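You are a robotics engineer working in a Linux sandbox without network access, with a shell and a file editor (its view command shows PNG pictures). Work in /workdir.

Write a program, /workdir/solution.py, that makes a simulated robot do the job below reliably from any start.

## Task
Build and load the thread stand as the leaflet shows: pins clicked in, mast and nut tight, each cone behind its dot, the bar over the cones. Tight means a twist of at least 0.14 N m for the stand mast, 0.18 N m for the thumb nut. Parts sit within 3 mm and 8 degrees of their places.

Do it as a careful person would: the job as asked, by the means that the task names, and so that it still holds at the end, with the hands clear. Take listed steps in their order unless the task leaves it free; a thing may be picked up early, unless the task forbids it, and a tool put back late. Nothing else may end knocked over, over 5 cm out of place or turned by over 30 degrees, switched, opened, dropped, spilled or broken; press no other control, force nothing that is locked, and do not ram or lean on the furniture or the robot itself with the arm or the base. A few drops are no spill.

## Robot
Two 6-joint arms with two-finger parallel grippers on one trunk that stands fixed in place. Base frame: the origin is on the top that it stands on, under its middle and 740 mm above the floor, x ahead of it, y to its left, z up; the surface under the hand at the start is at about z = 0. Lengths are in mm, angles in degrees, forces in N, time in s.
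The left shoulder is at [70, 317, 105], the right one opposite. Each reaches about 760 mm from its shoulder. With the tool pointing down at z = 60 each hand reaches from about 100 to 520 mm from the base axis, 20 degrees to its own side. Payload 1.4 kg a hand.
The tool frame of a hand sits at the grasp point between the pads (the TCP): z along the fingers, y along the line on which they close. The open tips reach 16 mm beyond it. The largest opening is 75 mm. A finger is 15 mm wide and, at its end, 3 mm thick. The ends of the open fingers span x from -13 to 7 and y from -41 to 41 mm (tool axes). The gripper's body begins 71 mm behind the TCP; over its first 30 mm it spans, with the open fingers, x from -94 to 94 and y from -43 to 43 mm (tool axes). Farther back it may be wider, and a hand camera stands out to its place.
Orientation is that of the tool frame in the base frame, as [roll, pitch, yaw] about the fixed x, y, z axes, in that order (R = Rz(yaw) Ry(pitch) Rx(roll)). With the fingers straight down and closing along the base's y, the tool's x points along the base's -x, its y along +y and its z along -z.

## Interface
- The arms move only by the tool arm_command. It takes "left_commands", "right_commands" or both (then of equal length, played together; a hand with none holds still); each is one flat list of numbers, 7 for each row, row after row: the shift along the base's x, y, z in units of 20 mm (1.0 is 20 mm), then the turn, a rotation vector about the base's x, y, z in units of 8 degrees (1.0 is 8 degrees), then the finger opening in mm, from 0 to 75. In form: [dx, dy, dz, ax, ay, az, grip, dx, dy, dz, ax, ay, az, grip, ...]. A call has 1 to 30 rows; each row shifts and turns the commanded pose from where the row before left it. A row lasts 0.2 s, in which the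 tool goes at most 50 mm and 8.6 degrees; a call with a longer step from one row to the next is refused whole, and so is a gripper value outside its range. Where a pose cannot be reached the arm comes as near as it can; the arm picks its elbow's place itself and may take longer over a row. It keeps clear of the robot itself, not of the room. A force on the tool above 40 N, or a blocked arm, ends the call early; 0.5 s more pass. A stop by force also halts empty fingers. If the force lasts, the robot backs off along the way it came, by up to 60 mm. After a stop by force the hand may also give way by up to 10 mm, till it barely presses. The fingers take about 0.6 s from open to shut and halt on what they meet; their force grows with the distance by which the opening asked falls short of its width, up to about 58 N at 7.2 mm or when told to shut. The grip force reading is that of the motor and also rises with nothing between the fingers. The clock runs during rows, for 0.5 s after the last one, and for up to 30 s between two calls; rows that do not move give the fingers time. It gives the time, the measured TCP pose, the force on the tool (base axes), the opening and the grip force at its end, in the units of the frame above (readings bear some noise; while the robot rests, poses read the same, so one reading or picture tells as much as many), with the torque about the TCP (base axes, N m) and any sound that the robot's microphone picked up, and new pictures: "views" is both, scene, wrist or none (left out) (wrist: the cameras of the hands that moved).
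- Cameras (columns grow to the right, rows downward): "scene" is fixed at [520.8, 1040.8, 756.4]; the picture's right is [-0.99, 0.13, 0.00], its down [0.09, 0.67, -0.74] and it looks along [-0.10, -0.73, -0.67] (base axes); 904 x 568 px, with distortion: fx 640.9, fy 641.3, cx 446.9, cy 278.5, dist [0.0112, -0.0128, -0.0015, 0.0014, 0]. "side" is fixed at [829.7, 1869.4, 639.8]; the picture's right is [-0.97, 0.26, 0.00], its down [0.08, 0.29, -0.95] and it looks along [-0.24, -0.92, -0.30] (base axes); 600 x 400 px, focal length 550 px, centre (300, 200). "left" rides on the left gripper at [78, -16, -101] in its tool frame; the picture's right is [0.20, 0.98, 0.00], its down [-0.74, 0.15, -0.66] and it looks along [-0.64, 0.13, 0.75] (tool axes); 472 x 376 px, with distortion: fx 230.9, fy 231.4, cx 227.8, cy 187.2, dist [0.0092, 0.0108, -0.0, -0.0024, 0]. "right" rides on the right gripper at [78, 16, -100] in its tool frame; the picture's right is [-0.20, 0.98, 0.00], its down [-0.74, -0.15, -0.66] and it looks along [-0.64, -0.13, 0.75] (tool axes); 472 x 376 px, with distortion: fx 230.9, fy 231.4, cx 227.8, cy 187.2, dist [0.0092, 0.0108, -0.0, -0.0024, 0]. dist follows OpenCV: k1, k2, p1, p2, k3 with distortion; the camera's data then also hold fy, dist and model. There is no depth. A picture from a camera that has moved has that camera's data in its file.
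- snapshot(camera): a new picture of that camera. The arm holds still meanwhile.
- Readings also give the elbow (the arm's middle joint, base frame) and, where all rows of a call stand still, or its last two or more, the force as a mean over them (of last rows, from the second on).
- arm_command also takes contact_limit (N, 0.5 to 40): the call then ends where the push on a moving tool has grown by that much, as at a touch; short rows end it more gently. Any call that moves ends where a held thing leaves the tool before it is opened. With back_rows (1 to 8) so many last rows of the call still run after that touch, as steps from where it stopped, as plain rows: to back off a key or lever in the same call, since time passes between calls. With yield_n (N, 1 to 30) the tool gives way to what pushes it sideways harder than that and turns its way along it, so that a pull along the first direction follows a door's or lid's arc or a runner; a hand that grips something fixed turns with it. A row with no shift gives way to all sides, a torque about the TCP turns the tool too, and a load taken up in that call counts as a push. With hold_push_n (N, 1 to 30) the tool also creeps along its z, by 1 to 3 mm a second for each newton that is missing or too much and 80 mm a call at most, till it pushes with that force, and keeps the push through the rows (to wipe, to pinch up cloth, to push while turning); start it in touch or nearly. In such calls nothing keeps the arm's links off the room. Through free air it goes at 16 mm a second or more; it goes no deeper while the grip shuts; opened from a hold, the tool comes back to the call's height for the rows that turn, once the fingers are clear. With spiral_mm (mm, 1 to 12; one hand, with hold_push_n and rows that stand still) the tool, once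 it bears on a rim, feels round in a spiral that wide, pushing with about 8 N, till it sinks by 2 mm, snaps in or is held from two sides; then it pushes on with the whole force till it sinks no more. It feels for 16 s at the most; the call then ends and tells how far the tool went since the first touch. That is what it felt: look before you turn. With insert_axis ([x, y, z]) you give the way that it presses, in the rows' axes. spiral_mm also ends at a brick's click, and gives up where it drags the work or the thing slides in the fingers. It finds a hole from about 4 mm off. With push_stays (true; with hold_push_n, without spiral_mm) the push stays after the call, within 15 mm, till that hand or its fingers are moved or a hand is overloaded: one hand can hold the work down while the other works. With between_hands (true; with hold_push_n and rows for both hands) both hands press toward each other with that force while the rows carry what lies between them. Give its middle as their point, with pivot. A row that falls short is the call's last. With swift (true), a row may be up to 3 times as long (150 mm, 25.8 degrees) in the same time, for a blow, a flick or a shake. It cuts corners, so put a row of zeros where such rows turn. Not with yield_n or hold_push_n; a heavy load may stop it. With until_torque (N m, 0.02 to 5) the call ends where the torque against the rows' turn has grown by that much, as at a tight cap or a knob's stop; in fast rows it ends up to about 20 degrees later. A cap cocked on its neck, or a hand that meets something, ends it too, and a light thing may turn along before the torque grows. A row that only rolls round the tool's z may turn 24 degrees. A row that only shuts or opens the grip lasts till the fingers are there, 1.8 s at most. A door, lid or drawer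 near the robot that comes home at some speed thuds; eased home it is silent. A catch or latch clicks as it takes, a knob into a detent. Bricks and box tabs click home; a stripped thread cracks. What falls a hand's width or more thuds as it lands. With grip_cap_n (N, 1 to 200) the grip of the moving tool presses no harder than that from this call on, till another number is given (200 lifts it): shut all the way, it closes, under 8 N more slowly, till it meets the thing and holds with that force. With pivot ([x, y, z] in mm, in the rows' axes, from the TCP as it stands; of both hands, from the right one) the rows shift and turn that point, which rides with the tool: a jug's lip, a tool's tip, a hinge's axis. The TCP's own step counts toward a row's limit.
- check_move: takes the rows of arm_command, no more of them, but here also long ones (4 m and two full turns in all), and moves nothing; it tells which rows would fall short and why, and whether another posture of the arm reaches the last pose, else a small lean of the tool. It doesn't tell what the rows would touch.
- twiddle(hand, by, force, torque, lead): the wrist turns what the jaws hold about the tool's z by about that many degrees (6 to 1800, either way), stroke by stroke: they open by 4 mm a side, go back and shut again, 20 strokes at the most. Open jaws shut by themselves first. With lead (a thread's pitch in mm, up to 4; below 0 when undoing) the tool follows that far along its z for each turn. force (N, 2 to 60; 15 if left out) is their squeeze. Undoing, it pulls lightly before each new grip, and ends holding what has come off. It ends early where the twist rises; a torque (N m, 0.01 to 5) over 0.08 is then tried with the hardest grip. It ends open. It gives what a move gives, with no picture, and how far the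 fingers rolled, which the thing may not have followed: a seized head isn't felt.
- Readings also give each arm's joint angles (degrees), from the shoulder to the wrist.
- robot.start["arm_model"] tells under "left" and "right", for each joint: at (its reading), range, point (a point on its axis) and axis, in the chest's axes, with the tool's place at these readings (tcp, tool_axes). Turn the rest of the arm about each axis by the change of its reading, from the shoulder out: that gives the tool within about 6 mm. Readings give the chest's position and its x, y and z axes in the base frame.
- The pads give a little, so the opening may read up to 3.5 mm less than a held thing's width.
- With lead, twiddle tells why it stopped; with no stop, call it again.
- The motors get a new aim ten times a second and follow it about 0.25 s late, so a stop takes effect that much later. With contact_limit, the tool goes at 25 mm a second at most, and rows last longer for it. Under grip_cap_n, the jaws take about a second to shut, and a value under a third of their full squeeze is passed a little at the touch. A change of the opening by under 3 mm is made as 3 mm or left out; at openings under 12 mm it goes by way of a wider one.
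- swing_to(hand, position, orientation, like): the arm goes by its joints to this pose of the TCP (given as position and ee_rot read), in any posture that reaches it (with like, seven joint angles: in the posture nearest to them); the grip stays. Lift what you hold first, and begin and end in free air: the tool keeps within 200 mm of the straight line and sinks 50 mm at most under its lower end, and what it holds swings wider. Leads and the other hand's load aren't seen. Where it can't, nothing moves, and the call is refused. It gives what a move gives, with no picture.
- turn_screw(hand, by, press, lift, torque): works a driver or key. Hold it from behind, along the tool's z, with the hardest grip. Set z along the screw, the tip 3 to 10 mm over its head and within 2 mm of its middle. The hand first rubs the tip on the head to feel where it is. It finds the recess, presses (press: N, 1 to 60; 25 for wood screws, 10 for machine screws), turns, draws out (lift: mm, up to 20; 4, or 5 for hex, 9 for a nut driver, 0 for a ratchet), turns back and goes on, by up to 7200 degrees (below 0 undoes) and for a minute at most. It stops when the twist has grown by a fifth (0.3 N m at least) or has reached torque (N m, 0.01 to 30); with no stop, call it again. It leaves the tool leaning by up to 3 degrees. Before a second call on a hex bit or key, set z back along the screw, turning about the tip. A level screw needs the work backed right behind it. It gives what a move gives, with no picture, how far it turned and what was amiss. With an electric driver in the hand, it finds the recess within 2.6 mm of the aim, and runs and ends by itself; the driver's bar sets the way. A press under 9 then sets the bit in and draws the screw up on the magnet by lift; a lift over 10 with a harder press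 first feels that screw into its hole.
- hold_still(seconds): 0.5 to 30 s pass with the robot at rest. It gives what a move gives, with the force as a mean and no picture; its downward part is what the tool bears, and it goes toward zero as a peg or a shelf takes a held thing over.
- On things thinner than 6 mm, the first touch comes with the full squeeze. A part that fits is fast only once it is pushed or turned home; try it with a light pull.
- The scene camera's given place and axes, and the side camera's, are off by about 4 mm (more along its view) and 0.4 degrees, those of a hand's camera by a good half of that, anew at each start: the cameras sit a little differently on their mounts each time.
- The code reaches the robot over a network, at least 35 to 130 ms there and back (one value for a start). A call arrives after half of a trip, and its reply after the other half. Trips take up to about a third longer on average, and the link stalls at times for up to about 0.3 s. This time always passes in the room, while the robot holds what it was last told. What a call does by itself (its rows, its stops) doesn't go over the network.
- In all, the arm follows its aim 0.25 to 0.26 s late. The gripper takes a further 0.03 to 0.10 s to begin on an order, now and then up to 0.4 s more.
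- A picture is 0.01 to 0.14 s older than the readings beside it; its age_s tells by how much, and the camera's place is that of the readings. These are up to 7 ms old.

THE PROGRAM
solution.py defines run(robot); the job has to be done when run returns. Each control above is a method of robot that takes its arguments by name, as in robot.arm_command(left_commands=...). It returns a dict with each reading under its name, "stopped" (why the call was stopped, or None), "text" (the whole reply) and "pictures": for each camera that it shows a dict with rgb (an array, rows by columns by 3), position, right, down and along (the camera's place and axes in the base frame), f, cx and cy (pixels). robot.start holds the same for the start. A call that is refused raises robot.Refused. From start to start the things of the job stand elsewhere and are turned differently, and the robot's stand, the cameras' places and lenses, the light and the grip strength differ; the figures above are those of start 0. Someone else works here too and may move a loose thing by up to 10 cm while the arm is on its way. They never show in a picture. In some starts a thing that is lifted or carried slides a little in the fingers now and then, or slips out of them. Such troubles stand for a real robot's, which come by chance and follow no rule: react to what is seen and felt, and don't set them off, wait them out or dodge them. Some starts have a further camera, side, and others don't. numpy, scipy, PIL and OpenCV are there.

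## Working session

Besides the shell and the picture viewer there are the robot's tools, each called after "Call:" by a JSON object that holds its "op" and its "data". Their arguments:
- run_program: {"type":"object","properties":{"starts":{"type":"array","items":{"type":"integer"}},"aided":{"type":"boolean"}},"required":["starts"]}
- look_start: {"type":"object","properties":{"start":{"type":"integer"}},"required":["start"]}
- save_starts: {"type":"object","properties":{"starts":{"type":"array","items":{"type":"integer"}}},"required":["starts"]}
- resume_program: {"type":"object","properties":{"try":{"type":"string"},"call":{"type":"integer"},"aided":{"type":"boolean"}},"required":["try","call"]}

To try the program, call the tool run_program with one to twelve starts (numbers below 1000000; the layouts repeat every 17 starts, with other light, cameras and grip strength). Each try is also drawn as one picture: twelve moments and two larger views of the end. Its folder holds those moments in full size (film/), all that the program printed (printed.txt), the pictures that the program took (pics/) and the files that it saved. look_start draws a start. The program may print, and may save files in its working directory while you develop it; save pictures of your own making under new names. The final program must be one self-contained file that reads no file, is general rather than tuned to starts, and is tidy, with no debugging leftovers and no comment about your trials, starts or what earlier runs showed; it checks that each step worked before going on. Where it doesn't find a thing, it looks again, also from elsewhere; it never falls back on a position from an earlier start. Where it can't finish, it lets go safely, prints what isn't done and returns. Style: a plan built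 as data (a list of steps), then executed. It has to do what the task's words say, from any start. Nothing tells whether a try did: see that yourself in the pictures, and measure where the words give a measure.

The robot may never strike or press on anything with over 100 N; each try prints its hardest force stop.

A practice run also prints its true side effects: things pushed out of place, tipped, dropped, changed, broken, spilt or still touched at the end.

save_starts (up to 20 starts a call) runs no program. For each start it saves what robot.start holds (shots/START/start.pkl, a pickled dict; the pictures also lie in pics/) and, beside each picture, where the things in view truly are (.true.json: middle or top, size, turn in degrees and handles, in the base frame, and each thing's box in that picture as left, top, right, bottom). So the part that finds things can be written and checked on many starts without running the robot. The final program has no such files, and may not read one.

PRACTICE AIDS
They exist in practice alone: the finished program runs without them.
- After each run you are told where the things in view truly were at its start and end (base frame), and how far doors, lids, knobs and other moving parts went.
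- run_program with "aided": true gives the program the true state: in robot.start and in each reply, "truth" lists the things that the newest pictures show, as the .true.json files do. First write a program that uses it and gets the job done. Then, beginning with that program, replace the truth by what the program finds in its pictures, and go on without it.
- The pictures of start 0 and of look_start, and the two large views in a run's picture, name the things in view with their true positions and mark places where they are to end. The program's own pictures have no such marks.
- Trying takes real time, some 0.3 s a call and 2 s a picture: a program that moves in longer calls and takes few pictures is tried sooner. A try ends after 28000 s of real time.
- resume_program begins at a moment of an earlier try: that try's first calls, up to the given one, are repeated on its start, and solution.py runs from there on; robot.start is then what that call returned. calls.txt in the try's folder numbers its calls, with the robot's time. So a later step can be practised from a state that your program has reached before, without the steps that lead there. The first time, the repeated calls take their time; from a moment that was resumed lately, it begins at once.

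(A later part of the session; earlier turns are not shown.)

```bash
cd /workdir && cat dev/src/50_world.py dev/src/65_survey.py
```

```text
# ---------------------------------------------------------------- the robot and its surroundings

LOOSE = [("holder", None)] * 4 + [("cone", c) for c in THREAD_COLOURS] \
    + [("bar", None), ("nut", None), ("cushion", None)]
IN_RACK = [("mast", pose((0, RACK_MAST, RACK_FLOOR)), spread(0.6, 0.1, 0.7))] \
    + [("pin", pose((0, y, RACK_FLOOR)), spread(0.5, 0.1, 1)) for y in RACK_PINS]
LEAFLET_ON_EASEL = pose((-55, 0, 136), rot((0, -60 * DEG, 0)))
SLIDES = (0, 6, 12, 18, 24)  # how far down a thing may have slid in the fingers


class Arm:
    """An arm's read joint angles (q), those it was told (aim), and where its tool truly is."""

    def __init__(self, belief, side, start):
        self.side, self.held, self.grip, self.parked = side, None, OPEN, False
        self.spin = 0.0  # from which side of the held thing the hand reaches
        self.pinch = 0.0  # how far above its foot the held thing was taken
        self.refuge = None  # the pose in free air from which the hand went to its work
        self.shunned = np.zeros((0, 6))  # postures in which the robot would go no farther
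        self.joints = Joints(belief, side)
        self.read(start)
        self.tool = Frame(belief, self.joints, pose(), spread(1, 1, 0.3, 0.3))
        mount = inv(self.joints.pose()) @ camera_pose(start["pictures"][side])
        self.camera = Frame(belief, self.tool, mount, spread(2, 3.5, 0.25, 0.25))
        self.aim = self.q.copy()
        self.lag, self.way, self.doubt = FRICTION_LAG.copy(), np.zeros(6), 1.0

    def angles_in(self, reply):
        R = Rotation.from_euler("xyz", reply[f"{self.side}_ee_rot"], degrees=True).as_matrix()
        q = inverse(self.side, pose(reply[f"{self.side}_position"], R))[0]
        coarse = np.delete(reply[f"{self.side}_joint angles"], 2)
        return q if np.abs(q - coarse).max() < 1.5 else coarse

    def read(self, reply):
        self.q, self.gap = self.angles_in(reply), reply[f"{self.side}_finger_gap"]
        self.force = np.array(reply[f"{self.side}_force"])
        self.torque = np.array(reply[f"{self.side}_torque"])
        self.joints.update(self.q)

    def angles_for(self, T):
        """The readings at which the tool truly is at these poses."""
        T = inv(self.joints.base.value) @ T @ inv(self.tool.value)
        return inverse(self.side, T) - self.joints.error()

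    def tool_at(self, q):
        T = forward(self.side, q + self.joints.error())[0]
        return self.joints.base.value @ T @ self.tool.value

    def give(self, q, push):
        """How far the joints give way when the TCP presses down with a force."""
        T, points, axes = (a[0] for a in forward(self.side, q + self.joints.error()))
        return push * np.cross(T[:3, 3] - points, axes)[:, 2] / 1000 / STIFFNESS

    def learn(self, miss, way, moved):
        """Adapt to the sag and friction that made the joints miss their goal; the more so, the
        farther they have moved."""
        self.doubt += 0.06 + min(moved / 25, 1)
        self.doubt /= self.doubt + 1
        self.aim = self.aim - self.doubt * miss * np.abs(way)
        self.lag = np.clip(self.lag + 0.07 * miss * way, 0.6 * FRICTION_LAG, 1.8 * FRICTION_LAG)

    def balls_at(self, q, hand):
        """The given balls of the hand followed by those of the links, for rows of readings."""
        T, points, axes = forward(self.side, q + self.joints.error())
        T = self.joints.base.value @ T @ self.tool.value
        points += (carry(self.joints.base.value, points) - points) * np.c_[[0, 0, 0.5, 1, 1, 1]]
        centres = hand[:, :3] @ T[:, :3, :3].transpose(0, 2, 1) + T[:, None, :3, 3]
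        radii = np.broadcast_to(hand[:, 3:], (len(T), len(hand), 1))
        return np.concatenate([np.dstack([centres, radii]), link_balls(points, axes, self.side)], 1)

    def balls(self):
        return np.vstack([self.balls_at(self.q, hand_balls(self.side, self.gap))[0],
                          foot_balls(self.side)])

    def sweep(self, goal):
        """Points of the arm on the straight way to a posture."""
        balls = self.balls_at(np.linspace(self.q, goal, 4), hand_balls(self.side, OPEN)[::-6])
        return balls[..., :3].reshape(-1, 3)

    def distance(self, q, other):
        """How near to the other arm this one is in a posture."""
        mine, theirs = self.balls_at(q, hand_balls(self.side, OPEN))[0], other.balls()
        return (cdist(mine[:, :3], theirs[:, :3]) - mine[:, 3:] - theirs[:, 3]).min()

    def slide(self):
        """How far the held thing has slid down in the fingers."""
        return inv(self.held.value)[2, 3] - self.pinch


class World:
    """Keeps track of the robot and the things from readings and pictures."""

    def __init__(self, robot):
        self.robot, self.belief, self.sounds, start = robot, Belief(), "", robot.start
        self.arms = {side: Arm(self.belief, side, start) for side in SIGN}
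        self.table = Frame(self.belief, None, pose(), spread(12, yaw=0.6))
        self.scene = Frame(self.belief, self.table, camera_pose(start["pictures"]["scene"]),
                           spread(4, 7, 0.4, 0.4))
        self.gains = {name: np.ones(3) for name in start["pictures"]}
        self.things, self.plate, self.rack, self.dots, self.lost = [], None, None, None, None
        for side, arm in self.arms.items():
            view = self.view(side, start["pictures"][side])
            fit(self.belief, view, [Fingers(arm.tool, arm.gap)], [])

    def call(self, control, **arguments):
        try:
            reply = getattr(self.robot, control)(**arguments)
        except self.robot.Refused as refusal:
            raise Trouble(f"the robot refused a call ({refusal})") from refusal
        self.sounds += str(reply.get("heard", ""))
        if "left_position" in reply:
            for arm in self.arms.values():
                arm.read(reply)
        return reply

    def other(self, arm):
        return self.arms["left" if arm.side == "right" else "right"]

    def all(self, kind, colour=None):
        return [t for t in self.things if t.kind == kind and t.colour == colour]

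    def add(self, kind, parent, value, sigma, colour=None):
        self.things.append(Thing(self.belief, kind, parent, value, sigma, colour))
        return self.things[-1]

    def view(self, name, picture):
        arm = self.arms.get(name)
        balls = np.vstack([POLE_BALLS] + [a.balls() for a in self.arms.values() if a is not arm])
        view = View(picture, arm.camera if arm else self.scene, balls)
        if arm:
            view.covered = view.silhouette(carry(arm.tool.pose(), piece)
                                           for piece in hand_outlines(name, arm.gap))
        self.gains[name] = view.balance(self.gains[name])
        return view

    def look(self, name):
        """Take a picture and learn from it; view.support tells how well each thing fitted."""
        view = self.view(name, self.call("snapshot", camera=name)["pictures"][name])
        arm = self.arms.get(name)
        if arm and arm.held:
            self.follow_slide(view, arm)
        for thing in self.things:
            if thing.parent is self.table:
                self.belief.loosen(thing.index, spread(0.1, yaw=0.03))
        group = [t for t in self.things if t.plainness and t is not self.lost and t not in view.support]
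        count, share = overall(self.match(view, group, 0.4))
        if arm:
            if count >= 80 and share < 0.4:
                self.reconsider(view, group, arm.joints, 3 * np.tile(Joints.PLAY, 2), 0.2)
            view.camera = Fixed(self.table, view.pose())
        if not any(t.parent is self.plate and t.kind == "holder" for t in self.things):
            self.vet_leaflet(view)
        note("look", name, view)  # DBG
        return view

    def vet_leaflet(self, view):
        """Stop using the leaflet as a landmark if a clear view of it does not bear its place out."""
        for leaflet in self.all("leaflet"):
            count, share = view.support.get(leaflet, (0, 0))
            if count >= 40 and share < 0.5:
                leaflet.plainness = 0

    def follow_slide(self, view, arm):
        """Fit the held thing as it is believed to sit in the hand, and as it would after a slide."""
        thing, saved = arm.held, self.belief.save()
        before = thing.value  # DBG
        (count, share), = self.match(view, [thing], 0.4)
        first = share  # DBG
        best, merit, points = self.belief.save(), max(share, 0.5), count * share + 2.5
        ways = (spread(z=3), 0.06), (spread(2, 3, 3, 3 * bool(thing.shape.slabs)), 0.14)
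        for (sigma, handicap), slide in itertools.product(ways, SLIDES):
            if merit + handicap < 1:
                self.belief.restore(saved)
                thing.value = thing.value @ pose((arm.slide() - slide) * UP)
                self.belief.loosen(thing.index, sigma)
                self.centre_in_hand(arm)
                (count, share), = fit(self.belief, view, [thing], self.things)
                if share - handicap > merit and count * share > points and arm.slide() > -4:
                    best, merit, view.support[thing] = self.belief.save(), share - handicap, (count, share)
        self.belief.restore(best)
        if view.support[thing][1] != first: note("SLID", thing.name, first, view.support[thing][1], arm.slide(), inv(before) @ thing.value)  # DBG

    def reconsider(self, view, group, frame, sigma, gain):
        """Take a frame to have shifted if a group of things then suits a view clearly better."""
        saved, (count, share) = self.belief.save(), overall([view.support[t] for t in group])
        needed, points = max(share + gain, 0.62), count * share + 2.5
        self.belief.loosen(frame.index, sigma)
        support = fit(self.belief, view, group, self.things, needed)
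        count, share = overall(support)
        if share >= needed and count * share > points:
            note("RECONSIDERED", type(frame).__name__, needed, share)  # DBG
            view.support.update(zip(group, support))
        else:
            self.belief.restore(saved)

    def centre_in_hand(self, arm):
        """Learn that the pads hold the thing midway between them and square to them."""
        thing = arm.held
        pinch = carry(inv(thing.value), (0, 0, 0))
        points = [(0, 0, pinch[2] - 40), (0, 0, pinch[2] + 40)]
        if thing.shape.slabs:
            points += [(0, 40, pinch[2])]
        across = thing.value[1, :3]
        slopes = np.zeros((len(points), len(self.belief.cov)))
        slopes[:, thing.index] = [np.r_[across, np.cross(p, across)] for p in points]
        self.belief.observe(slopes, -carry(thing.value, points)[:, 1], 0.4)

    def match(self, view, group, needed, leeway=1000.0):
        support = fit(self.belief, view, group, self.things, needed, leeway) if group else []
        view.support.update(zip(group, support))
        return support

    def trial(self, views, group, needed=0.55, leeway=10.0):
        """Fit a group to views; returns its number of visible outline points and the share of
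        them that lie on edges, both counted over the views that show it best."""
        ranked = sorted(views, key=lambda view: -len(Edges(view, group, self.things)))[:3]
        for view in ranked:
            self.match(view, group, needed, leeway)
        return overall([s for view in ranked for s in Edges(view, group, self.things).support()])

    def best_of(self, views, group, poses, needed=0.62, enough=0.85):
        """Move the first of a group to that one of the poses from which the group fits best."""
        best, kept, saved = needed, None, self.belief.save()
        for T in poses:
            group[0].put(self.table, inv(self.table.pose()) @ T,
                         spread(40, 0.1, 0.03, 8 if lying(T) else 4 * bool(group[0].shape.slabs)))
            count, share = self.trial(views, group, leeway=20 if lying(T) else 10)
            if count >= 25 and share > best:
                best, kept = share, self.belief.save()
            self.belief.restore(saved)
            if best > enough:
                break
        if kept:
            self.belief.restore(kept)
        return kept is not None

    def vacant(self, T, group):
        """Whether a thing could stand at T without cutting into others or the robot's feet."""
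        point = carry(T, [(0, 0, 4)])
        feet = np.vstack([POLE_BALLS[:1], *(foot_balls(side)[:1] for side in SIGN)])
        return (norm(feet[:, :2] - point[:, :2]) > 60).all() and all(
            other.shape.distance(carry(inv(other.pose()), point))[0] > 8
            for other in self.things if other not in group)

    def locate(self, views, thing, within=np.inf):
        """Look for a thing on the table; it keeps its old place if it is not found. One that is
        sought within some distance of that place may have fallen over."""
        group = [thing] + [t for t in self.things if t.rides_on(thing)]
        if thing.kind == "rack":
            known = [thing.pose()] if thing is self.rack else []
            return self.best_of(views, group, known + Search(views, []).racks(), 0.5, 0.65)
        search = Search(views, [t for t in self.things if t not in group])

        def places(kind, count, yaws=(0,)):
            free = [T for T in search.places(kind, thing.colour)
                    if self.vacant(T, group) and norm(T[:2, 3] - thing.at()[:2]) < within]
            return [T @ pose(yaw=yaw) for T in free[:count] for yaw in yaws]

        if thing.kind == "plate":
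            return self.best_of(views, group, places("plate", 2, (0, 180)), 0.65, 1)
        if thing.kind in FALLEN and within < np.inf:
            fallen = [T @ FALLEN[thing.kind] for T in places(f"fallen {thing.kind}", 3, (0, 180))]
            return self.best_of(views, group, places(thing.kind, 3) + fallen, enough=1)
        return self.best_of(views, group, places(thing.kind, 5))

    def discover(self, views, kind, colour=None, riders=()):
        """Add a thing, with those that ride on it, if the views show one."""
        count = len(self.things)
        thing = self.add(kind, self.table, pose((0, 0, -500)), spread(), colour)
        for rider, value, sigma in riders:
            self.add(rider, thing, value, sigma)
        if self.locate(views, thing):
            return thing
        while len(self.things) > count:
            gone = self.things.pop()
            for view in views:
                view.support.pop(gone, None)
            self.belief.drop_last()
        return None


# ---------------------------------------------------------------- surveying the table

ABOVE_ALL = 205.0
TABLE_GRID = np.array([(x, y, 0.0) for x in range(60, 800, 40) for y in range(-680, 700, 40)])


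class Surveyor(Mover):
    """Finds the things at the start, and again when one is not where it was."""

    def missing(self):
        wanted = [("plate", None), ("rack", None), *LOOSE]
        for thing in self.things:
            if (thing.kind, thing.colour) in wanted:
                wanted.remove((thing.kind, thing.colour))
        return wanted

    def take_stock(self, views):
        """Add all that the views show; big things first, as they hide or resemble small ones."""
        if not self.plate:
            self.plate = self.discover(views, "plate")
            if not self.plate:
                return
            self.add_leaflet(views)
        self.rack = self.rack or self.discover(views, "rack", riders=IN_RACK)
        for kind, colour in dict.fromkeys(self.missing()):
            while (kind, colour) in self.missing() and self.rack and self.discover(views, kind, colour):
                pass
        order, votes = Search(views, []).dots(self.plate.pose())
        if not self.dots and votes.min() >= 10:
            self.dots, self.plate.shape = order, plate_shape(order)

    def add_leaflet(self, views):
        """Look for the leaflet on its easel behind the plate; the arms keep clear of it."""
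        easel = self.add("easel", self.table, pose(), spread())
        leaflet = self.add("leaflet", easel, LEAFLET_ON_EASEL, spread(1, 1, 0.5, 0.1))
        fits, saved = [], self.belief.save()
        for y in (-55, -115, 5):
            easel.put(self.table, self.plate.value @ pose((250, y, 0)), spread(25, yaw=4))
            count, share = self.trial(views, [leaflet], 0.45, 100)
            fits.append((count * share ** 3, self.belief.save()))
            self.belief.restore(saved)
        self.belief.restore(max(fits, key=lambda entry: entry[0])[1])

    def overlook(self, arms, points, worth, floor=0.0):
        """Look at some points with the hand's camera that can see them best."""
        arm, q = self.vantage(arms, points, worth, floor)
        if arm:
            with contextlib.suppress(Blocked):
                self.travel(arm, q, floor=floor, room=0)
        return self.look((arm or arms[0]).side)

    def open_ground(self):
        """Points of the table within reach, and not behind the plate's back edge."""
        points = TABLE_GRID[np.any([norm(TABLE_GRID - arm_base(s)) < 740 for s in SIGN], 0)]
        if self.plate:
            points = points[carry(inv(self.plate.pose()), points)[:, 0] < BACK_OF_TABLE - 40]
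        for easel in self.all("easel"):
            points = points[easel.shape.distance(carry(inv(easel.pose()), points)) > 10]
        return points

    def survey(self):
        arms = list(self.arms.values())
        views = [self.view("scene", self.robot.start["pictures"]["scene"])]
        for arm in arms:
            self.rise(arm)
        views.append(self.look("scene"))
        self.take_stock(views)
        points = self.open_ground()
        worth = np.exp(-(norm(points - (300, 0, 0)) / 550) ** 2) * (1 - 0.8 * views[-1].shows(points))
        for k in range(14):
            if k < len(arms) and self.plate:
                marks = self.plate.at([(x, y, 10) for x in (-60, 60) for y in (-170, -60, 60, 170)])
                views.append(self.overlook([arms[k]], marks, np.ones(len(marks)), ABOVE_ALL))
            elif self.missing() or not self.dots:
                views.append(self.overlook(arms, points, worth, ABOVE_ALL))
            else:
                return
            worth *= 1 - 0.8 * sight(views[-1].pose(), points)
            self.take_stock(views)
        if self.missing() or not self.dots:
            raise Trouble(f"could not find: {[kind for kind, _ in self.missing()] or 'the dots'}")

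    def review(self):
        """See by the scene's camera whether all stands where it stood, and follow what has moved."""
        view = self.look("scene")
        for thing in self.things:
            count, share = view.support.get(thing, (0, 0))
            if thing.parent is self.table and count >= 15 and share < 0.4:
                before = thing.at()  # DBG
                self.locate([view], thing, 130)
                note("REVIEW", thing.name, count, share, before, thing.at())  # DBG
        return view

    def seek(self, thing, guesses=()):
        """Find a thing that is not where it was, looking from elsewhere if need be. Guesses are
        places off the table's top where it may be."""
        arms = [arm for arm in self.arms.values() if not arm.held]
        self.lost, points = thing, self.open_ground()
        worth = 0.02 + np.exp(-(norm(points[:, :2] - thing.at()[:2]) / 140) ** 2)
        self.call("hold_still", seconds=4)
        close = self.look(self.busy.side)
        for attempt in range(7):
            views = [self.review(), close]
            if self.recognise(views, thing, guesses) or self.locate(views, thing, 160 + 100 * attempt):
                note("FOUND", thing.name, attempt, thing.pose())  # DBG
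                self.lost = None
                return
            close = self.overlook(arms, points, worth, ABOVE_ALL)
            worth *= 1 - 0.7 * sight(close.pose(), points)
        raise Trouble(f"the {thing.name} is nowhere to be found")

    def recognise(self, views, thing, guesses):
        saved = self.belief.save()
        for guess in guesses:
            thing.put(guess.parent, guess.value.copy(), spread(1, 4, 1, 20 * bool(thing.shape.slabs)))
            count, share = self.trial(views, [thing], leeway=60)
            if count >= 25 and share > 0.7:
                return True
            self.belief.restore(saved)
        return False
```

```bash
cd /workdir && cat dev/src/70_grasp.py dev/src/90_plan.py
```

```text
# ---------------------------------------------------------------- choosing how to hold things

@dataclass(frozen=True)
class Grip:
    """How a kind of thing is held."""
    height: float  # of the TCP above the thing's foot
    width: float  # of the thing between the pads
    squeeze: float
    lean: float  # the preferred angle between the fingers and the thing's axis
    setback: float = 0.0  # how far the TCP stays short of that axis
    spins: tuple = tuple(range(0, 360, 10))  # directions, in the thing's frame, to reach along
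    drawback: float = 0.0  # how far the hand draws back as it lifts
    leans: tuple = tuple(range(5, 56, 5))
    rolls: tuple = (0, 180)  # the spins for a thing that lies on its side
    play: float = 13.0  # between the thing and each open finger

    @property
    def wide(self):
        return self.width + 2 * self.play

    @property
    def loose(self):
        return self.width + 16

    def tool(self, spin, lean):
        """The tool's pose in the thing's frame."""
        return tool_pose(self.height * UP - np.sign(lean) * self.setback * towards(spin), spin, lean)


GRIPS = {"mast": Grip(134, 24, 40, 25), "pin": Grip(67, 12, 60, 15, leans=tuple(range(5, 36, 5))),
         "holder": Grip(26, 31, 30, 15), "cone": Grip(82, 44, 25, 20),
         "bar": Grip(20, 22, 60, 35, 8, (90, 270)), "nut": Grip(24, 29, 34, 35, 6),
         "cushion": Grip(27.5, 38, 25, 40, 6)}
# Grips that bring in what lies too near or too far for those above.
FETCHING_GRIPS = {"bar": [replace(GRIPS["bar"], setback=70)],
                  "cushion": [Grip(33.5, 38, 15, 55, 14, drawback=15)],
                  "holder": [Grip(31, 31, 20, 55, 12, drawback=15)],
                  "cone": [Grip(82, 44, 25, 55, 10, drawback=15)]}
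# Grips that stand a fallen thing up, and those that lay it down again where that can be done.
STEEP, ACROSS = (45, 50, 55, 60, 65, 70), (55, 70, 85, 100, 115, 130, -50, -65, -80, -95, -110, -125)
ROLLED = (0, 18, -18, 180, 198, 162)
RIGHTING_GRIPS = {"cone": Grip(82, 44, 35, 55, 8, leans=STEEP, rolls=ROLLED, play=10),
                  "pin": Grip(60, 12, 60, 55, 12, leans=STEEP),
                  "mast": Grip(134, 24, 60, 55, 7, leans=STEEP)}
TURNING_GRIPS = {kind: [replace(grip, lean=100, leans=ACROSS)] for kind, grip in RIGHTING_GRIPS.items()}
TURNING_GRIPS["cone"] = [replace(TURNING_GRIPS["cone"][0], height=height, width=width, setback=11, play=8)
                         for height, width in ((55, 48), (88, 43), (22, 53))]
LIFT = 32.0


def grip_for(thing):
    return (RIGHTING_GRIPS if lying(thing.pose()) else GRIPS)[thing.kind]


@dataclass
class Reach:
    """One way for an arm to have a thing in hand at some place."""
    merit: float
    arm: Arm = None
    grip: Grip = None
    gap: float = 0.0  # of the open fingers
    place: Fixed = None  # where the thing is, or is to go
    lean: float = 0.0
    spin: float = 0.0
    standoff: np.ndarray = None  # from where the open hand comes, or whither it leaves

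    def tool(self, thing, spin=None):
        return thing.pose() @ self.grip.tool(self.spin if spin is None else spin, self.lean)


NO_REACH = Reach(-99.0, grip=GRIPS["pin"])


def ease(q):
    """A penalty, zero or less, for postures near the arm's limits or with a much bent wrist."""
    q = np.nan_to_num(q)
    straight = 0.25 * (40 - q[..., 2]).clip(0) + 0.6 * (32 - q[..., 2]).clip(0)
    return -(0.8 * (12 - joint_margin(q)).clip(0) + straight
             + 0.05 * np.abs(q[..., 4] - 90) + 0.02 * np.abs(q[..., 5]))


def comfort(space, poses):
    """The merit of poses of the tool, by their room and their posture; -99 where impossible."""
    q = space.arm.angles_for(poses)
    room = space.clearance(q)
    return np.where(room < 3, -99, 3 * (room - 9).clip(None, 0) + 0.5 * room.clip(9, 22) + ease(q))


def reaches(world, arm, thing, grip, gap, place, rise, sweep):
    """For each lean, the best reach at a thing at a place with the fingers open by gap. The thing
    comes or leaves straight up by rise, and is turned by sweep to either side."""
    T = place.pose()
    space = Space(world, arm, gap, alone=True, work=(thing, T))
    options = list(itertools.product(grip.leans, grip.rolls if lying(T) else grip.spins))
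    tools = np.array([T @ grip.tool(spin, lean) for lean, spin in options])
    merit, back = np.full(len(options), 99.0), np.cross(UP, tools[:, :3, 1])

    def worth(poses, room=space):
        out, live = np.full(len(poses), -99.0), merit > -20
        if live.any():
            out[live] = comfort(room, poses[live])
        return out

    def moved(by):
        out = tools.copy()
        out[:, :3, 3] += by
        return out

    for turn in {0, sweep, -sweep, sweep / 2, -sweep / 2}:
        merit = np.minimum(merit, worth(T @ pose(yaw=turn) @ inv(T) @ tools))
    shut = Space(world, arm, grip.width, alone=True, work=(thing, T))
    del shut.solids[thing]
    merit = np.minimum(merit, worth(tools, shut))
    for part in (1, 0.5):
        merit = np.minimum(merit, worth(moved(part * (rise * UP + grip.drawback * back))) + 3)
    top = max(carry(T, piece)[:, 2].max() for piece in thing.shape.hulls)
    ways = [np.outer(top + 40 - tools[:, 2, 3], UP), back * (grip.width / 2 + 45) + 25 * UP]
    exits = [np.min([worth(moved(part * way)) + 4 * part for part in (1, 0.7, 0.35)], 0) - 2 * k
             for k, way in enumerate(ways)]
    merit = np.minimum(merit, np.max(exits, 0))
    best = dict.fromkeys(grip.leans, NO_REACH)
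    for k, (lean, spin) in enumerate(options):
        if merit[k] > best[lean].merit:
            best[lean] = Reach(merit[k], arm, grip, gap, place, lean, spin,
                               ways[np.argmax(exits, 0)[k]][k])
    return list(best.values())


def takes(world, thing, grip, place):
    """The reaches, by arm and lean, for taking a thing that stands at a place."""
    return [reach for arm in world.arms.values()
            for reach in reaches(world, arm, thing, grip, grip.wide, place, LIFT, 0)]


def puts(world, thing, grip, places, rise=LIFT, sweep=0):
    """The reaches, by arm and lean, for putting a thing at the best of some places."""
    found = [[reach for arm in world.arms.values()
              for reach in reaches(world, arm, thing, grip, grip.loose, place, rise, sweep)]
             for place in places]
    return [best_reach(rivals) for rivals in zip(*found)]


@dataclass
class Carry:
    """A thing with a take and a put by the same arm at the same lean."""
    thing: Thing
    take: Reach
    put: Reach

    @property
    def merit(self):
        merits = self.take.merit, self.put.merit
        return min(merits) + 0.2 * max(merits) - 0.12 * abs(abs(self.put.lean) - self.put.grip.lean)


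def best_carry(thing, take_reaches, put_reaches):
    return max((Carry(thing, *pair) for pair in zip(take_reaches, put_reaches)), key=lambda c: c.merit)


def free_spots(world, thing, arms, rest):
    """Places on the bare table within reach of some arms, well away from everything else, for a
    thing that rests there in some pose."""
    balls = thing.shape.balls()
    for _ in range(3000):
        T = world.table.pose() @ pose(world.rng.uniform((170, -400, 0), (600, 400, 0)),
                                      yaw=world.rng.uniform(0, 360)) @ rest
        points = carry(T, balls[:, :3])
        if (points[:, 0].min() > 135 and all(norm(T[:3, 3] - arm_base(a.side)) < 600 for a in arms)
                and all(other.shape.distance(carry(inv(other.pose()), points)).min() > 35
                        for other in world.things if other is not thing)):
            yield Fixed(world.table, T)


def best_reach(options):
    return max(options, key=lambda reach: reach.merit)


def relay(world, thing, put_reaches):
    """The best way in two carries by a spot on the table: its merit and the first carry."""
    usual, best = grip_for(thing), (-99.0, None)
    rest, others = ((FALLEN[thing.kind], TURNING_GRIPS[thing.kind]) if lying(thing.pose())
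                    else (pose(), FETCHING_GRIPS.get(thing.kind, [])))
    first_takes = takes(world, thing, usual, thing)
    for other in others:
        if best_reach(first_takes).merit < 0:
            first_takes = max(first_takes, takes(world, thing, other, thing),
                              key=lambda options: best_reach(options).merit)
    take, put = best_reach(first_takes), best_reach(put_reaches)
    if min(take.merit, put.merit) < -50:
        return best
    for spot in itertools.islice(free_spots(world, thing, (take.arm, put.arm), rest), 40):
        second = best_carry(thing, takes(world, thing, usual, spot), put_reaches)
        if second.merit > best[0]:
            first = best_carry(thing, first_takes, puts(world, thing, take.grip, [spot]))
            best = max(best, (min(first.merit, second.merit), first), key=lambda entry: entry[0])
        if best[0] > min(5, take.merit - 2, put.merit - 2):
            break
    return best


# ---------------------------------------------------------------- the plan

@dataclass(frozen=True)
class Step:
    """A part and its place on the plate."""
    kind: str
    foot: tuple  # in the plate's frame
    mouth: float  # how far above its place the part meets what guides it there
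    fastening: str = None
    dot: int = None  # the dot whose colour the part has to have

    def __str__(self):
        return f"the {self.kind} at {self.foot[1]:.0f} mm along the row"


PIN_FOOT, FLANGE = 16.0, 4.0
PIN_TOP, BAR_FOOT = PIN_FOOT + PIN_LENGTH, BOSS_TOP + MAST_SHOULDER
PLAN = [
    Step("mast", (ROW_X, 0, BOSS_TOP), STUD_TOP - BOSS_TOP, "screw"),
    *(Step("pin", (ROW_X, y, PIN_FOOT), BOSS_TOP - PIN_FOOT, "click") for y in STATIONS),
    *(Step("holder", (ROW_X, y, BOSS_TOP), PIN_TOP - BOSS_TOP) for y in STATIONS),
    *(Step("cone", (ROW_X, STATIONS[k], BOSS_TOP + FLANGE), PIN_TOP - BOSS_TOP - FLANGE, "centre", k)
      for k in (1, 2, 0, 3)),
    Step("bar", (ROW_X, 0, BAR_FOOT), MAST_LENGTH - MAST_SHOULDER, "swivel"),
    Step("nut", (ROW_X, 0, BAR_FOOT + 10), MAST_LENGTH - MAST_SHOULDER - 10, "screw"),
    Step("cushion", (RING_X, 0, PLATE_TOP), 7.2),
]
ATTEMPTS = 8


class Job(Builder):
    """Carries out the plan."""

    def __init__(self, robot):
        super().__init__(robot)
        self.carry, self.source = None, None  # the carry under way, and where its thing came from
        self.fastened, self.done = set(), set()  # steps before and after their inspection

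    def part_at(self, step):
        """The part that is believed to be at a step's place, if any."""
        return next((t for t in self.things if t.kind == step.kind and t.parent is self.plate
                     and norm(t.value[:2, 3] - step.foot[:2]) < 15), None)

    def seat_reaches(self, step, thing):
        """The reaches for putting a part at its place; a fallen cone is stood on the table first."""
        if thing.kind == "cone" and lying(thing.pose()):
            spots = itertools.islice(free_spots(self, thing, (), pose()), 25)
            return puts(self, thing, grip_for(thing), spots)
        if thing.parent is self.plate:
            yaws = [bearing(thing.value[:3, 0])]
        else:
            yaws = range(0, 180, 15) if step.fastening == "swivel" else [0]
        places = [Fixed(self.plate, self.plate.pose() @ pose(step.foot, yaw=yaw)) for yaw in yaws]
        return puts(self, thing, grip_for(thing), places, step.mouth + HOVER,
                    30 * (step.fastening == "screw"))

    def choose(self, step, later):
        """The carry for a step that leaves the best ones for the later steps of its kind; if none
        is good, the first carry of a relay."""
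        colour = None if step.dot is None else self.dots[step.dot]
        parts = [t for t in self.all(step.kind, colour) if t.parent is not self.plate]
        steps = [step] + [s for s in later if (s.kind, s.dot) == (step.kind, step.dot)]
        parts = [t for t in parts if lying(t.pose())][:1] or parts
        if not parts:
            raise Trouble(f"there is no {step.kind} left")
        seats = [self.seat_reaches(s, parts[0]) for s in steps]
        carries = [[best_carry(part, reach, seat) for seat in seats] for part, reach in
                   ((part, takes(self, part, grip_for(part), part)) for part in parts)]
        order = max(itertools.permutations(carries, min(len(parts), len(steps))),
                    key=lambda rows: sum(np.clip(row[k].merit, -8, 9) for k, row in enumerate(rows)))
        best = order[0][0]
        merit, thing = best.merit, best.thing
        if merit < 0 and thing.parent is self.table:
            merit, best = max((merit + 3, best), relay(self, thing, seats[0]), key=lambda entry: entry[0])
        if merit < -25:
            raise Blocked(f"no arm can bring the {step.kind} to its place", thing)
        return best

    def pick_up(self, step, later):
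        self.review()
        self.carry = carry = self.choose(step, later)
        self.source = Fixed(carry.thing.parent, carry.thing.pose())
        note("CARRY", carry.thing.name, carry.merit, carry.take.arm.side, carry.take.lean, carry.take.spin, carry.put.spin, carry.put.place.pose())  # DBG
        self.take(carry.thing, carry.take)

    def give_back(self):
        """Put the held thing where it came from."""
        self.set_down(replace(self.carry.take, place=self.source),
                      (RACK_TOP - RACK_FLOOR) * (self.source.parent is self.rack))

    def take_anew(self, step, thing):
        """Grasp a part that is at its place but not yet fastened there."""
        options = self.seat_reaches(step, thing)
        self.carry = best_carry(thing, options, options)
        reach, self.source = self.carry.take, self.carry.take.place
        if reach.merit < -25:
            raise Trouble(f"no arm can get at the {thing.name}")
        note("ANEW", thing.name, reach.merit, reach.lean, thing.value)  # DBG
        self.grasp(thing, reach)

    def fasten(self, step, reach, thing):
        self.lower(reach)
        if step.kind == "mast" and self.source.parent is not self.plate and self.offset(reach)[2] < 2.2:
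            raise Trouble("the mast has gone down beside its stud")
        if step.fastening == "click":
            self.click(reach)
        if step.fastening == "centre":
            self.centre(reach)
        height = self.offset(reach)[2] if step.fastening == "screw" else 0
        play = 1.2 if step.fastening == "centre" else 0.4
        self.settle_in(reach, height, spread(play, 1.5, 0.5, 3 * bool(thing.shape.slabs)))
        if step.fastening == "screw":
            self.screw(reach, thing, step.foot[2])
        if step.fastening == "click" and "snap" not in self.sounds:
            raise Trouble(f"the {thing.name} did not click")
        self.fastened.add(step)
        self.let_go(reach)

    def inspect(self, step, thing):
        """Make sure by sight that a part sits at its place."""
        view = self.look(self.busy.side)
        for _ in range(3):
            self.reconsider(view, [thing], thing, spread(z=10), 0.12)
            count, share = view.support[thing]
            note("MOUNTED", thing.name, thing.value, count, share)  # DBG
            if count >= 15 and share > 0.55 * thing.plainness:
                break
            view = self.overlook(list(self.arms.values()), thing.at([thing.shape.height * UP]), [1.0])
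        else:
            raise Astray(thing)
        if norm(thing.value[:3, 3] - step.foot) > 2.7:
            self.fastened.discard(step)
            self.sounds = ""
            raise Trouble(f"the {thing.name} does not sit right")

    def perform(self, step, later):
        """Do a step, or what is left of it."""
        while step not in self.fastened or not self.part_at(step):
            self.fastened.discard(step)
            if self.part_at(step):
                self.take_anew(step, self.part_at(step))
            else:
                if not (self.carry and self.carry.put.arm.held):
                    self.pick_up(step, later)
                reach = self.carry.put
                mouth = step.mouth * (reach.place.parent is self.plate)
                if not mouth or reach.grip is not GRIPS[step.kind]:
                    self.set_down(reach, mouth)
                    continue
                self.enter(reach, mouth)
            self.fasten(step, self.carry.put, self.carry.thing)
        self.inspect(step, self.part_at(step))
        if step.fastening == "swivel":
            self.swivel(self.part_at(step))
        self.done.add(step)

    def recover(self, trouble):
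        """Get the hand into free air, and find what has gone astray."""
        note("TROUBLE", trouble)  # DBG
        arm = self.busy
        if isinstance(trouble, Slipped):
            trouble.thing.hand_over(self.table)
            arm.held = None
        if trouble.thing:
            self.lost = self.rack if trouble.thing.parent is self.rack else trouble.thing
        self.back_off(arm)
        if isinstance(trouble, Blocked) and arm.held:
            self.give_back()
        if self.lost:
            thing, before = self.lost, self.lost.at()
            places = [Fixed(thing.parent, thing.pose())]
            if self.carry and self.carry.thing is thing:
                places += [self.source, self.carry.put.place]
            self.seek(thing, [place for place in places if place.parent is not self.table])
            if isinstance(trouble, Astray) and norm(thing.at() - before) < 4:
                trouble.thing.plainness *= 0.6

    def achieve(self, step, later):
        trouble = None
        for _ in range(ATTEMPTS):
            try:
                if trouble:
                    self.recover(trouble)
                return self.perform(step, later)
            except Trouble as new:
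                trouble = new
        raise trouble

    def work_off(self, pending):
        """Do steps in their order; one whose part is hemmed in waits for the others of its kind."""
        postponed = set()
        while pending:
            step = pending.pop(0)
            checkpoint(self)  # DBG
            try:
                self.achieve(step, pending)
            except Blocked:
                peers = sum(other.kind == step.kind for other in pending)
                if not peers or step in postponed or any(arm.held for arm in self.arms.values()):
                    raise
                postponed.add(step)
                pending.insert(peers, step)

    def audit(self, plan):
        """Look the finished stand over; if the nut has dragged the bar along, both are to do again."""
        bar, = self.all("bar")
        self.belief.loosen(bar.index, spread(yaw=5))
        self.look("scene")
        holes = bar.at([(0, y, 0) for y in STATIONS])
        self.overlook(list(self.arms.values()), holes, np.ones(len(holes)))
        note("AUDIT", self.skew(bar))  # DBG
        if abs(self.skew(bar)) > 6:
            self.done -= {step for step in plan if step.kind in ("bar", "nut")}
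            self.fastened -= {step for step in plan if step.kind == "nut"}

    def stand_back(self):
        """Give back what a hand still holds, and draw both hands away."""
        for arm in self.arms.values():
            with contextlib.suppress(Trouble):
                if arm.held:
                    self.back_off(arm)
                    self.give_back()
            with contextlib.suppress(Trouble):
                if arm.held:
                    self.drop_gently(arm)
                if arm.refuge is not None:
                    self.back_off(arm)
                built = [t.at() for t in self.things if t.parent is self.plate]
                self.make_way(arm, np.vstack([self.other(arm).balls()[:, :3], *built]))

    def execute(self, plan):
        try:
            self.survey()
            for _ in range(3):
                self.work_off([step for step in plan if step not in self.done])
                self.audit(plan)
                if self.done == set(plan):
                    break
        except Trouble as trouble:
            note("GIVING UP", trouble)  # DBG
            print(f"Giving up: {trouble}.")
        finally:
            self.stand_back()
            undone = [str(step) for step in plan if step not in self.done]
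            print("Not done: " + "; ".join(undone) if undone else "The thread stand is built and loaded.")


def run(robot):
    Job(robot).execute(PLAN)
```

```bash
cd /workdir && cat dev/drops.py tmp/t72.py tmp/t73.py tmp/t74.py; cat tmp/e20.py tmp/e15.py
```

```text
"""drop samples: replayed views"""
import sys;sys.path.insert(0,'/workdir/dev')
from rp import *
import sol,os
class Replay:
    Refused=KeyError
    def __init__(s): s.reply=None
    def snapshot(s,camera): return s.reply
def sample(name):
    """world, lost thing, views (close, then hand/scene pairs), truth"""
    c=f'/workdir/tmp/drops/{name}.cache';D=pickle.load(open(f'/workdir/tmp/drops/{name}.pkl','rb'))
    sol.DJob=sol.Job;sol.LOG=None
    w,_=load_cp('/workdir/'+D['cp']);w.robot=r=Replay();views=[]
    for t in w.things:
        t.shape=cone_shape(t.colour) if t.kind=='cone' else plate_shape(w.dots) if t.kind=='plate' else SHAPES[t.kind]
    for e in D['log']:
        if e[0]=='snapshot':
            r.reply=e[2];v=w.look(e[1]['camera']);v.raw=e[2]['pictures'][e[1]['camera']]['rgb'];v.name=e[1]['camera'];views.append(v)
        else: feed(w,e)
    c=np.array(D['truth']['centre']);mids=np.array([t.at(t.shape.height/2*UP) for t in w.things if t is not w.lost])
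    extra=np.unique([t['centre'] for t in D['every'] if norm(mids-t['centre']).min()>14 and norm(c-t['centre'])>14],axis=0)
    for v in views:
        fg=~np.isin(v.tones(),[TONES.index('wood'),TONES.index('mint')])&(v.hidden([t for t in w.things if t is not w.lost and t.kind not in('plate','rack')])==0)
        n,lb=cv2.connectedComponents(cv2.morphologyEx(fg.astype(np.uint8),cv2.MORPH_OPEN,np.ones((3,3))))
        near=lambda p:{v.lookup(lb,v.project(p[None])+o)[0] for o in [(0,0),(2,0),(-2,0),(0,2),(0,-2)]}
        kill=set().union(*[near(p) for p in extra],set())-near(c)-{0}
        v.covered=v.covered|cv2.dilate(np.isin(lb,list(kill)).astype(np.uint8),np.ones((5,5)))
    return w,w.lost,views,D['truth']
def names(kind): return sorted(os.path.basename(f)[:-4] for f in glob.glob(f'/workdir/tmp/drops/{kind}_*.pkl'))
def crop(im,v,p,half=110,size=190):
    uv=v.project(np.array([p]))[0];d=norm(v.pose()[:3,3]-p);h=half*v.focal[0]/d
    M=np.array([[size/2/h,0,size/2-uv[0]*size/2/h],[0,size/2/h,size/2-uv[1]*size/2/h]])
    return cv2.warpAffine(im,M,(size,size),flags=cv2.INTER_LINEAR)
def bestview(views,p):
    def m(v):
        uv=v.project(np.array([p]));edge=min(uv.min(),(v.size-uv).min())
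        return (v.lookup(v.hidden(),uv)[0]==0)*min(edge/50,1)*v.focal[0]/norm(v.pose()[:3,3]-p)
    return max(views,key=m)
import sys;sys.path.insert(0,'dev')
from drops import *
AP=float(os.environ.get('AP',.4))
OWN={"mast":("white","grey","dark"),"pin":("white","grey"),"holder":("white","grey"),"bar":("white","grey"),"cone":("white",),"nut":("dark",),"cushion":("pink","white","grey")}
def depths(view,thing,known,centre):
    unknown=view.hidden([t for t in known if t.kind not in('plate','rack')])>0
    own=np.isin(view.tones(),[TONES.index(t) for t in (*OWN[thing.kind],thing.colour) if t])
    size=int(70*view.focal[0]/norm(view.pose()[:3,3]-centre))
    unknown|=cv2.dilate(cv2.morphologyEx(own.astype(np.uint8),cv2.MORPH_OPEN,np.ones((size,size))),np.ones((9,9)))>0
    own&=~unknown
    D=cv2.distanceTransform((own|unknown).astype(np.uint8),cv2.DIST_L2,3)-cv2.distanceTransform((~own).astype(np.uint8),cv2.DIST_L2,3)
    return np.where(unknown,np.nan,D.clip(-999,999))
def tumbled(views,thing,known,within,rng,count=4):
    shape=thing.shape;centre=thing.at()*[1,1,0];middle=shape.height/2*UP
    cloud=rng.uniform(-1,1,(20000,3))*(shape.radius,shape.radius,shape.height/2)
    marks=cloud[np.abs(shape.distance(cloud+middle)+1.5)<0.7][:70]
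    maps=[depths(v,thing,known,centre) for v in views]
    def rate(R,p):
        points=marks@R.transpose(0,2,1)
        at=p-np.outer(points[...,2].min(1)-1.5,UP)
        merit=0
        for v,D in zip(views,maps):
            local=carry(inv(v.pose()),points+at[:,None]);uv=v.pixels(local)
            d=v.lookup(D,uv)*local[...,2]/v.focal[0]
            s=np.where(d>0,1,0.5+1.5*d/(8+np.abs(d)))
            s=np.nan_to_num(s*(v.inside(uv)&(local[...,2]>30))).mean(1)
            c=(uv-uv.mean(1,keepdims=True))*local[...,2:]/v.focal[0]
            area=np.linalg.det(c.transpose(0,2,1)@c)**.5/np.prod(np.linalg.svd(marks)[1][:2])
            merit=merit+np.where(s>0,s*area**AP,s)
        return merit-0.002*p[:,2],at
    N=3000
    R=Rotation.random(N,rng).as_matrix();p=centre+rng.normal(size=(N,3))*[within/2,within/2,0]
    merit,at=rate(R,p)
    for k,size in enumerate(np.geomspace(30,1.5,60)):
        n=len(p);step=rng.normal(size=(n,6))*size*rng.uniform(0.2,1,(n,1))
        R2=Rotation.from_rotvec(step[:,3:]*1.5*DEG).as_matrix()@R;p2=p+step[:,:3]*[1,1,.5];p2[:,2]=p2[:,2].clip(0)
        m2,a2=rate(R2,p2);b=m2>merit;R[b],p[b],merit[b],at[b]=R2[b],p2[b],m2[b],a2[b]
        keep=np.argsort(-merit)[:max(200,int(n*.88))];R,p,merit,at=R[keep],p[keep],merit[keep],at[keep]
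    out=[]
    for k in range(len(p)):
        if len(out)<count and all(norm(at[k]-at[j])>25 or abs(R[k,:,2]@R[j,:,2])<.9 for j in out): out.append(k)
    return [(merit[k],pose(at[k],R[k])@pose(-middle)) for k in out]
if __name__=='__main__':
  for n in [x for k in sys.argv[1].split(',') for x in (names(k) if '_' not in k else [k])]:
    w,t,V,tr=sample(n);V=[v for v in V if v.name!='scene'][-3:]+V[-1:];t0=time.time()
    F=tumbled(V,t,[x for x in w.things if x is not t],200,w.rng)
    print(n.ljust(15),tr['tilt'],'d%.0f'%norm(t.at()[:2]-tr['centre'][:2]),'%.1fs'%(time.time()-t0),' | '.join('%.2f e%.0f t%.0f'%(m,norm(carry(T,t.shape.height/2*UP)-tr['centre']),np.arccos(T[2,2])/DEG) for m,T in F))
import sys;sys.path.insert(0,'dev');sys.path.insert(0,'tmp')
from t72 import *
def settle(thing,T):
    return T
def variants(thing,T):
    mid=thing.shape.height/2*UP;c=carry(T,mid);R=T[:3,:3]
    if thing.shape.slabs:
        x=unit(np.cross(R[:,1],UP));Rs=[np.c_[x,R[:,1],np.cross(x,R[:,1])]]
    else:
        Rs=[R,R@np.diag([1,-1,-1.])]
        if thing.shape.height<50: Rs+=[np.eye(3),np.diag([1,-1,-1.])]
    return [pose(c,R)@pose(-mid) for R in Rs]
def stage2(w,t,V,cands):
    out=[];saved=w.belief.save();mid=t.shape.height/2*UP
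    for m,T0 in cands:
        for T in variants(t,T0):
            t.put(w.table,inv(w.table.pose())@T,spread(8,5,8,8))
            n,s=w.trial(V,[t],0.4,25)
            out.append((s*(n>=25),n,m,t.pose()));w.belief.restore(saved)
    return sorted(out,key=lambda e:-e[0])
if __name__=='__main__':
  for n in [x for k in sys.argv[1].split(',') for x in (names(k) if '_' not in k else [k])]:
    w,t,V,tr=sample(n);V=[v for v in V if v.name!='scene'][-3:]+V[-1:];t0=time.time()
    F=tumbled(V,t,[x for x in w.things if x is not t],200,w.rng);O=stage2(w,t,V,F)
    err=lambda T:(norm(carry(T,t.shape.height/2*UP)-tr['centre']),np.arccos(T[2,2].clip(-1,1))/DEG)
    good=lambda T:err(T)[0]<9 and (abs(err(T)[1]-tr['tilt']%(180 if t.kind=='bar' else 999))<15)
    b=O[0];alt=next((o for o in O if good(o[3])!=good(b[3])),None)
    print(n,tr['tilt'],'%.0fs'%(time.time()-t0),'OK ' if good(b[3]) else 'BAD',' | '.join('%.2f n%d e%.0f t%.0f'%(o[0],o[1],*err(o[3])) for o in [b,alt] if o))
import sys;sys.path.insert(0,'dev');sys.path.insert(0,'tmp')
from t73 import *
ims=[]
for n in sys.argv[1].split(','):
    w,t,V,tr=sample(n);V=[v for v in V if v.name!='scene'][-3:]+V[-1:];p=np.array(tr['centre'])
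    F=tumbled(V,t,[x for x in w.things if x is not t],200,w.rng);O=stage2(w,t,V,F)
    t.put(w.table,inv(w.table.pose())@O[0][3],spread())
    for v in V:
        im=v.raw.copy();im[v.hidden([x for x in w.things if x is not t and x.kind not in('plate','rack')])>0,2]+=60
        h=float(sys.argv[2]);c=crop(im,v,p,h,230);e=Edges(v,[t],w.things)
        if len(e):
            uv=v.project(e.points());_,off,ww=e.search(2);u0=v.project(p[None])[0];k=115/(h*v.focal[0]/norm(v.pose()[:3,3]-p))
            for q,o,x in zip(uv,off,ww): cv2.circle(c,tuple(((q-u0)*k+115).round().astype(int).tolist()),1,(0,255,0) if abs(o)<1.1 and x>.3 else (255,0,255),-1)
        ims.append(lab(c,n[:8]+v.name[0]))
mont(ims,'tmp/m.png',8)
import traceback
class DJob(Job):
    dropping=None
    def proceed(s,arm,ends):
        if s.dropping and arm.held and len(ends)>4:
            k=min(s.dropping,len(ends)-2);s.dropping=None;part=ends[:k+2]
            c=commands(arm.side,arm.aim,part,0);key=f'{arm.side}_commands';rows=np.reshape(c[key],(-1,7));rows[k-1:,6]=GRIPS[arm.held.kind].width+8
            s.busy=arm;s.call('arm_command',**{key:rows.ravel().tolist()});arm.aim=part[-1];arm.grip=0
            note('DROPPED',arm.held.name,k,len(ends),arm.held.at())
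            raise Slipped(arm.held)
        super().proceed(arm,ends)
def run(robot):
    r=Log(robot);w=r.w=DJob(r);rng=np.random.default_rng(int(abs(robot.start['left_position'][0])*100+abs(robot.start['right_position'][1])*10))
    try:
        w.survey()
        order=[PLAN[0],PLAN[1+rng.integers(4)],PLAN[1+rng.integers(4)]]+[PLAN[k] for k in rng.permutation([5+rng.integers(4),5+rng.integers(4),9+rng.integers(2),11+rng.integers(2),13,14,15])]
        for step in order:
            try:
                w.pick_up(step,[]);w.dropping=int(rng.integers(2,10));reach=w.carry.put
                w.travel(reach.arm,reach.arm.angles_for(w.holding_at(reach,step.mouth+HOVER))[0])
                note('NOT DROPPED');w.give_back()
            except Slipped as t:
                thing,arm=t.thing,w.busy;thing.hand_over(w.table);arm.held=None;w.lost=thing;w.dropping=None
                try:
                    w.back_off(arm);w.call('hold_still',seconds=4);checkpoint(w)
                    points=w.open_ground();worth=0.02+np.exp(-(norm(points[:,:2]-thing.at()[:2])/140)**2)
                    w.look(arm.side)
                    for k in range(3):
                        close=w.overlook(list(w.arms.values()),points,worth,ABOVE_ALL);worth*=1-0.7*sight(close.pose(),points);w.look('scene')
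                except Trouble as t2: note('TROUBLE',t2)
                note('SAMPLE END',thing.name)
                w.things.remove(thing);w.lost=None
            except Trouble as t:
                note('TROUBLE',t);w.dropping=None;w.stand_back()
        w.stand_back()
    except Exception as e:
        note('FAIL',traceback.format_exc());print('FAIL',repr(e))
import traceback
class Done(Exception): pass
class DJob(Job):
    def take(s,thing,reach):
        if thing.kind=='cone' and thing in s.dropped and not lying(thing.pose()): raise Done()
        super().take(thing,reach)
        if thing in s.dropped or (thing.kind!='cone' and any(t.kind==thing.kind for t in s.dropped)): return
        s.dropped.append(thing);arm=reach.arm;best=(-99,None)
        for spot in itertools.islice(free_spots(s,thing,[arm],pose()),150):
            room=min(o.shape.distance(carry(inv(o.pose()),[spot.pose()[:3,3]]))[0] for o in s.things if o is not thing)
            T=spot.pose()@pose((0,0,25),rot((32*DEG,0,0)))
            qs=arm.angles_for(np.array([T@pose(yaw=y)@inv(thing.value) for y in range(0,360,20)]))
            m=np.minimum(Space(s,arm,arm.gap).clearance(qs),20)+ease(qs)
            if m.max()>12: best=max(best,(min(room,110)+s.rng.uniform(0,10),qs[m.argmax()]),key=lambda e:e[0])
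        s.travel(arm,best[1]);s.set_grip(arm,75);s.call('hold_still',seconds=1);s.set_grip(arm,0)
        note('DROPPED',thing.name,thing.at());arm.refuge=None
        raise Slipped(thing)
def run(robot):
    r=Log(robot);w=r.w=DJob(r);w.dropped=[]
    try:
        w.survey()
        for step in [PLAN[9],PLAN[10],PLAN[11]]:
            try: w.achieve(step,[]);note('RESULT done',step)
            except Done: note('RESULT righted',step)
            except Trouble as t:
                note('RESULT failed',step,t);w.stand_back();w.lost=None
        w.stand_back()
    except Exception as e:
        note('FAIL',traceback.format_exc());print('FAIL',repr(e))
```

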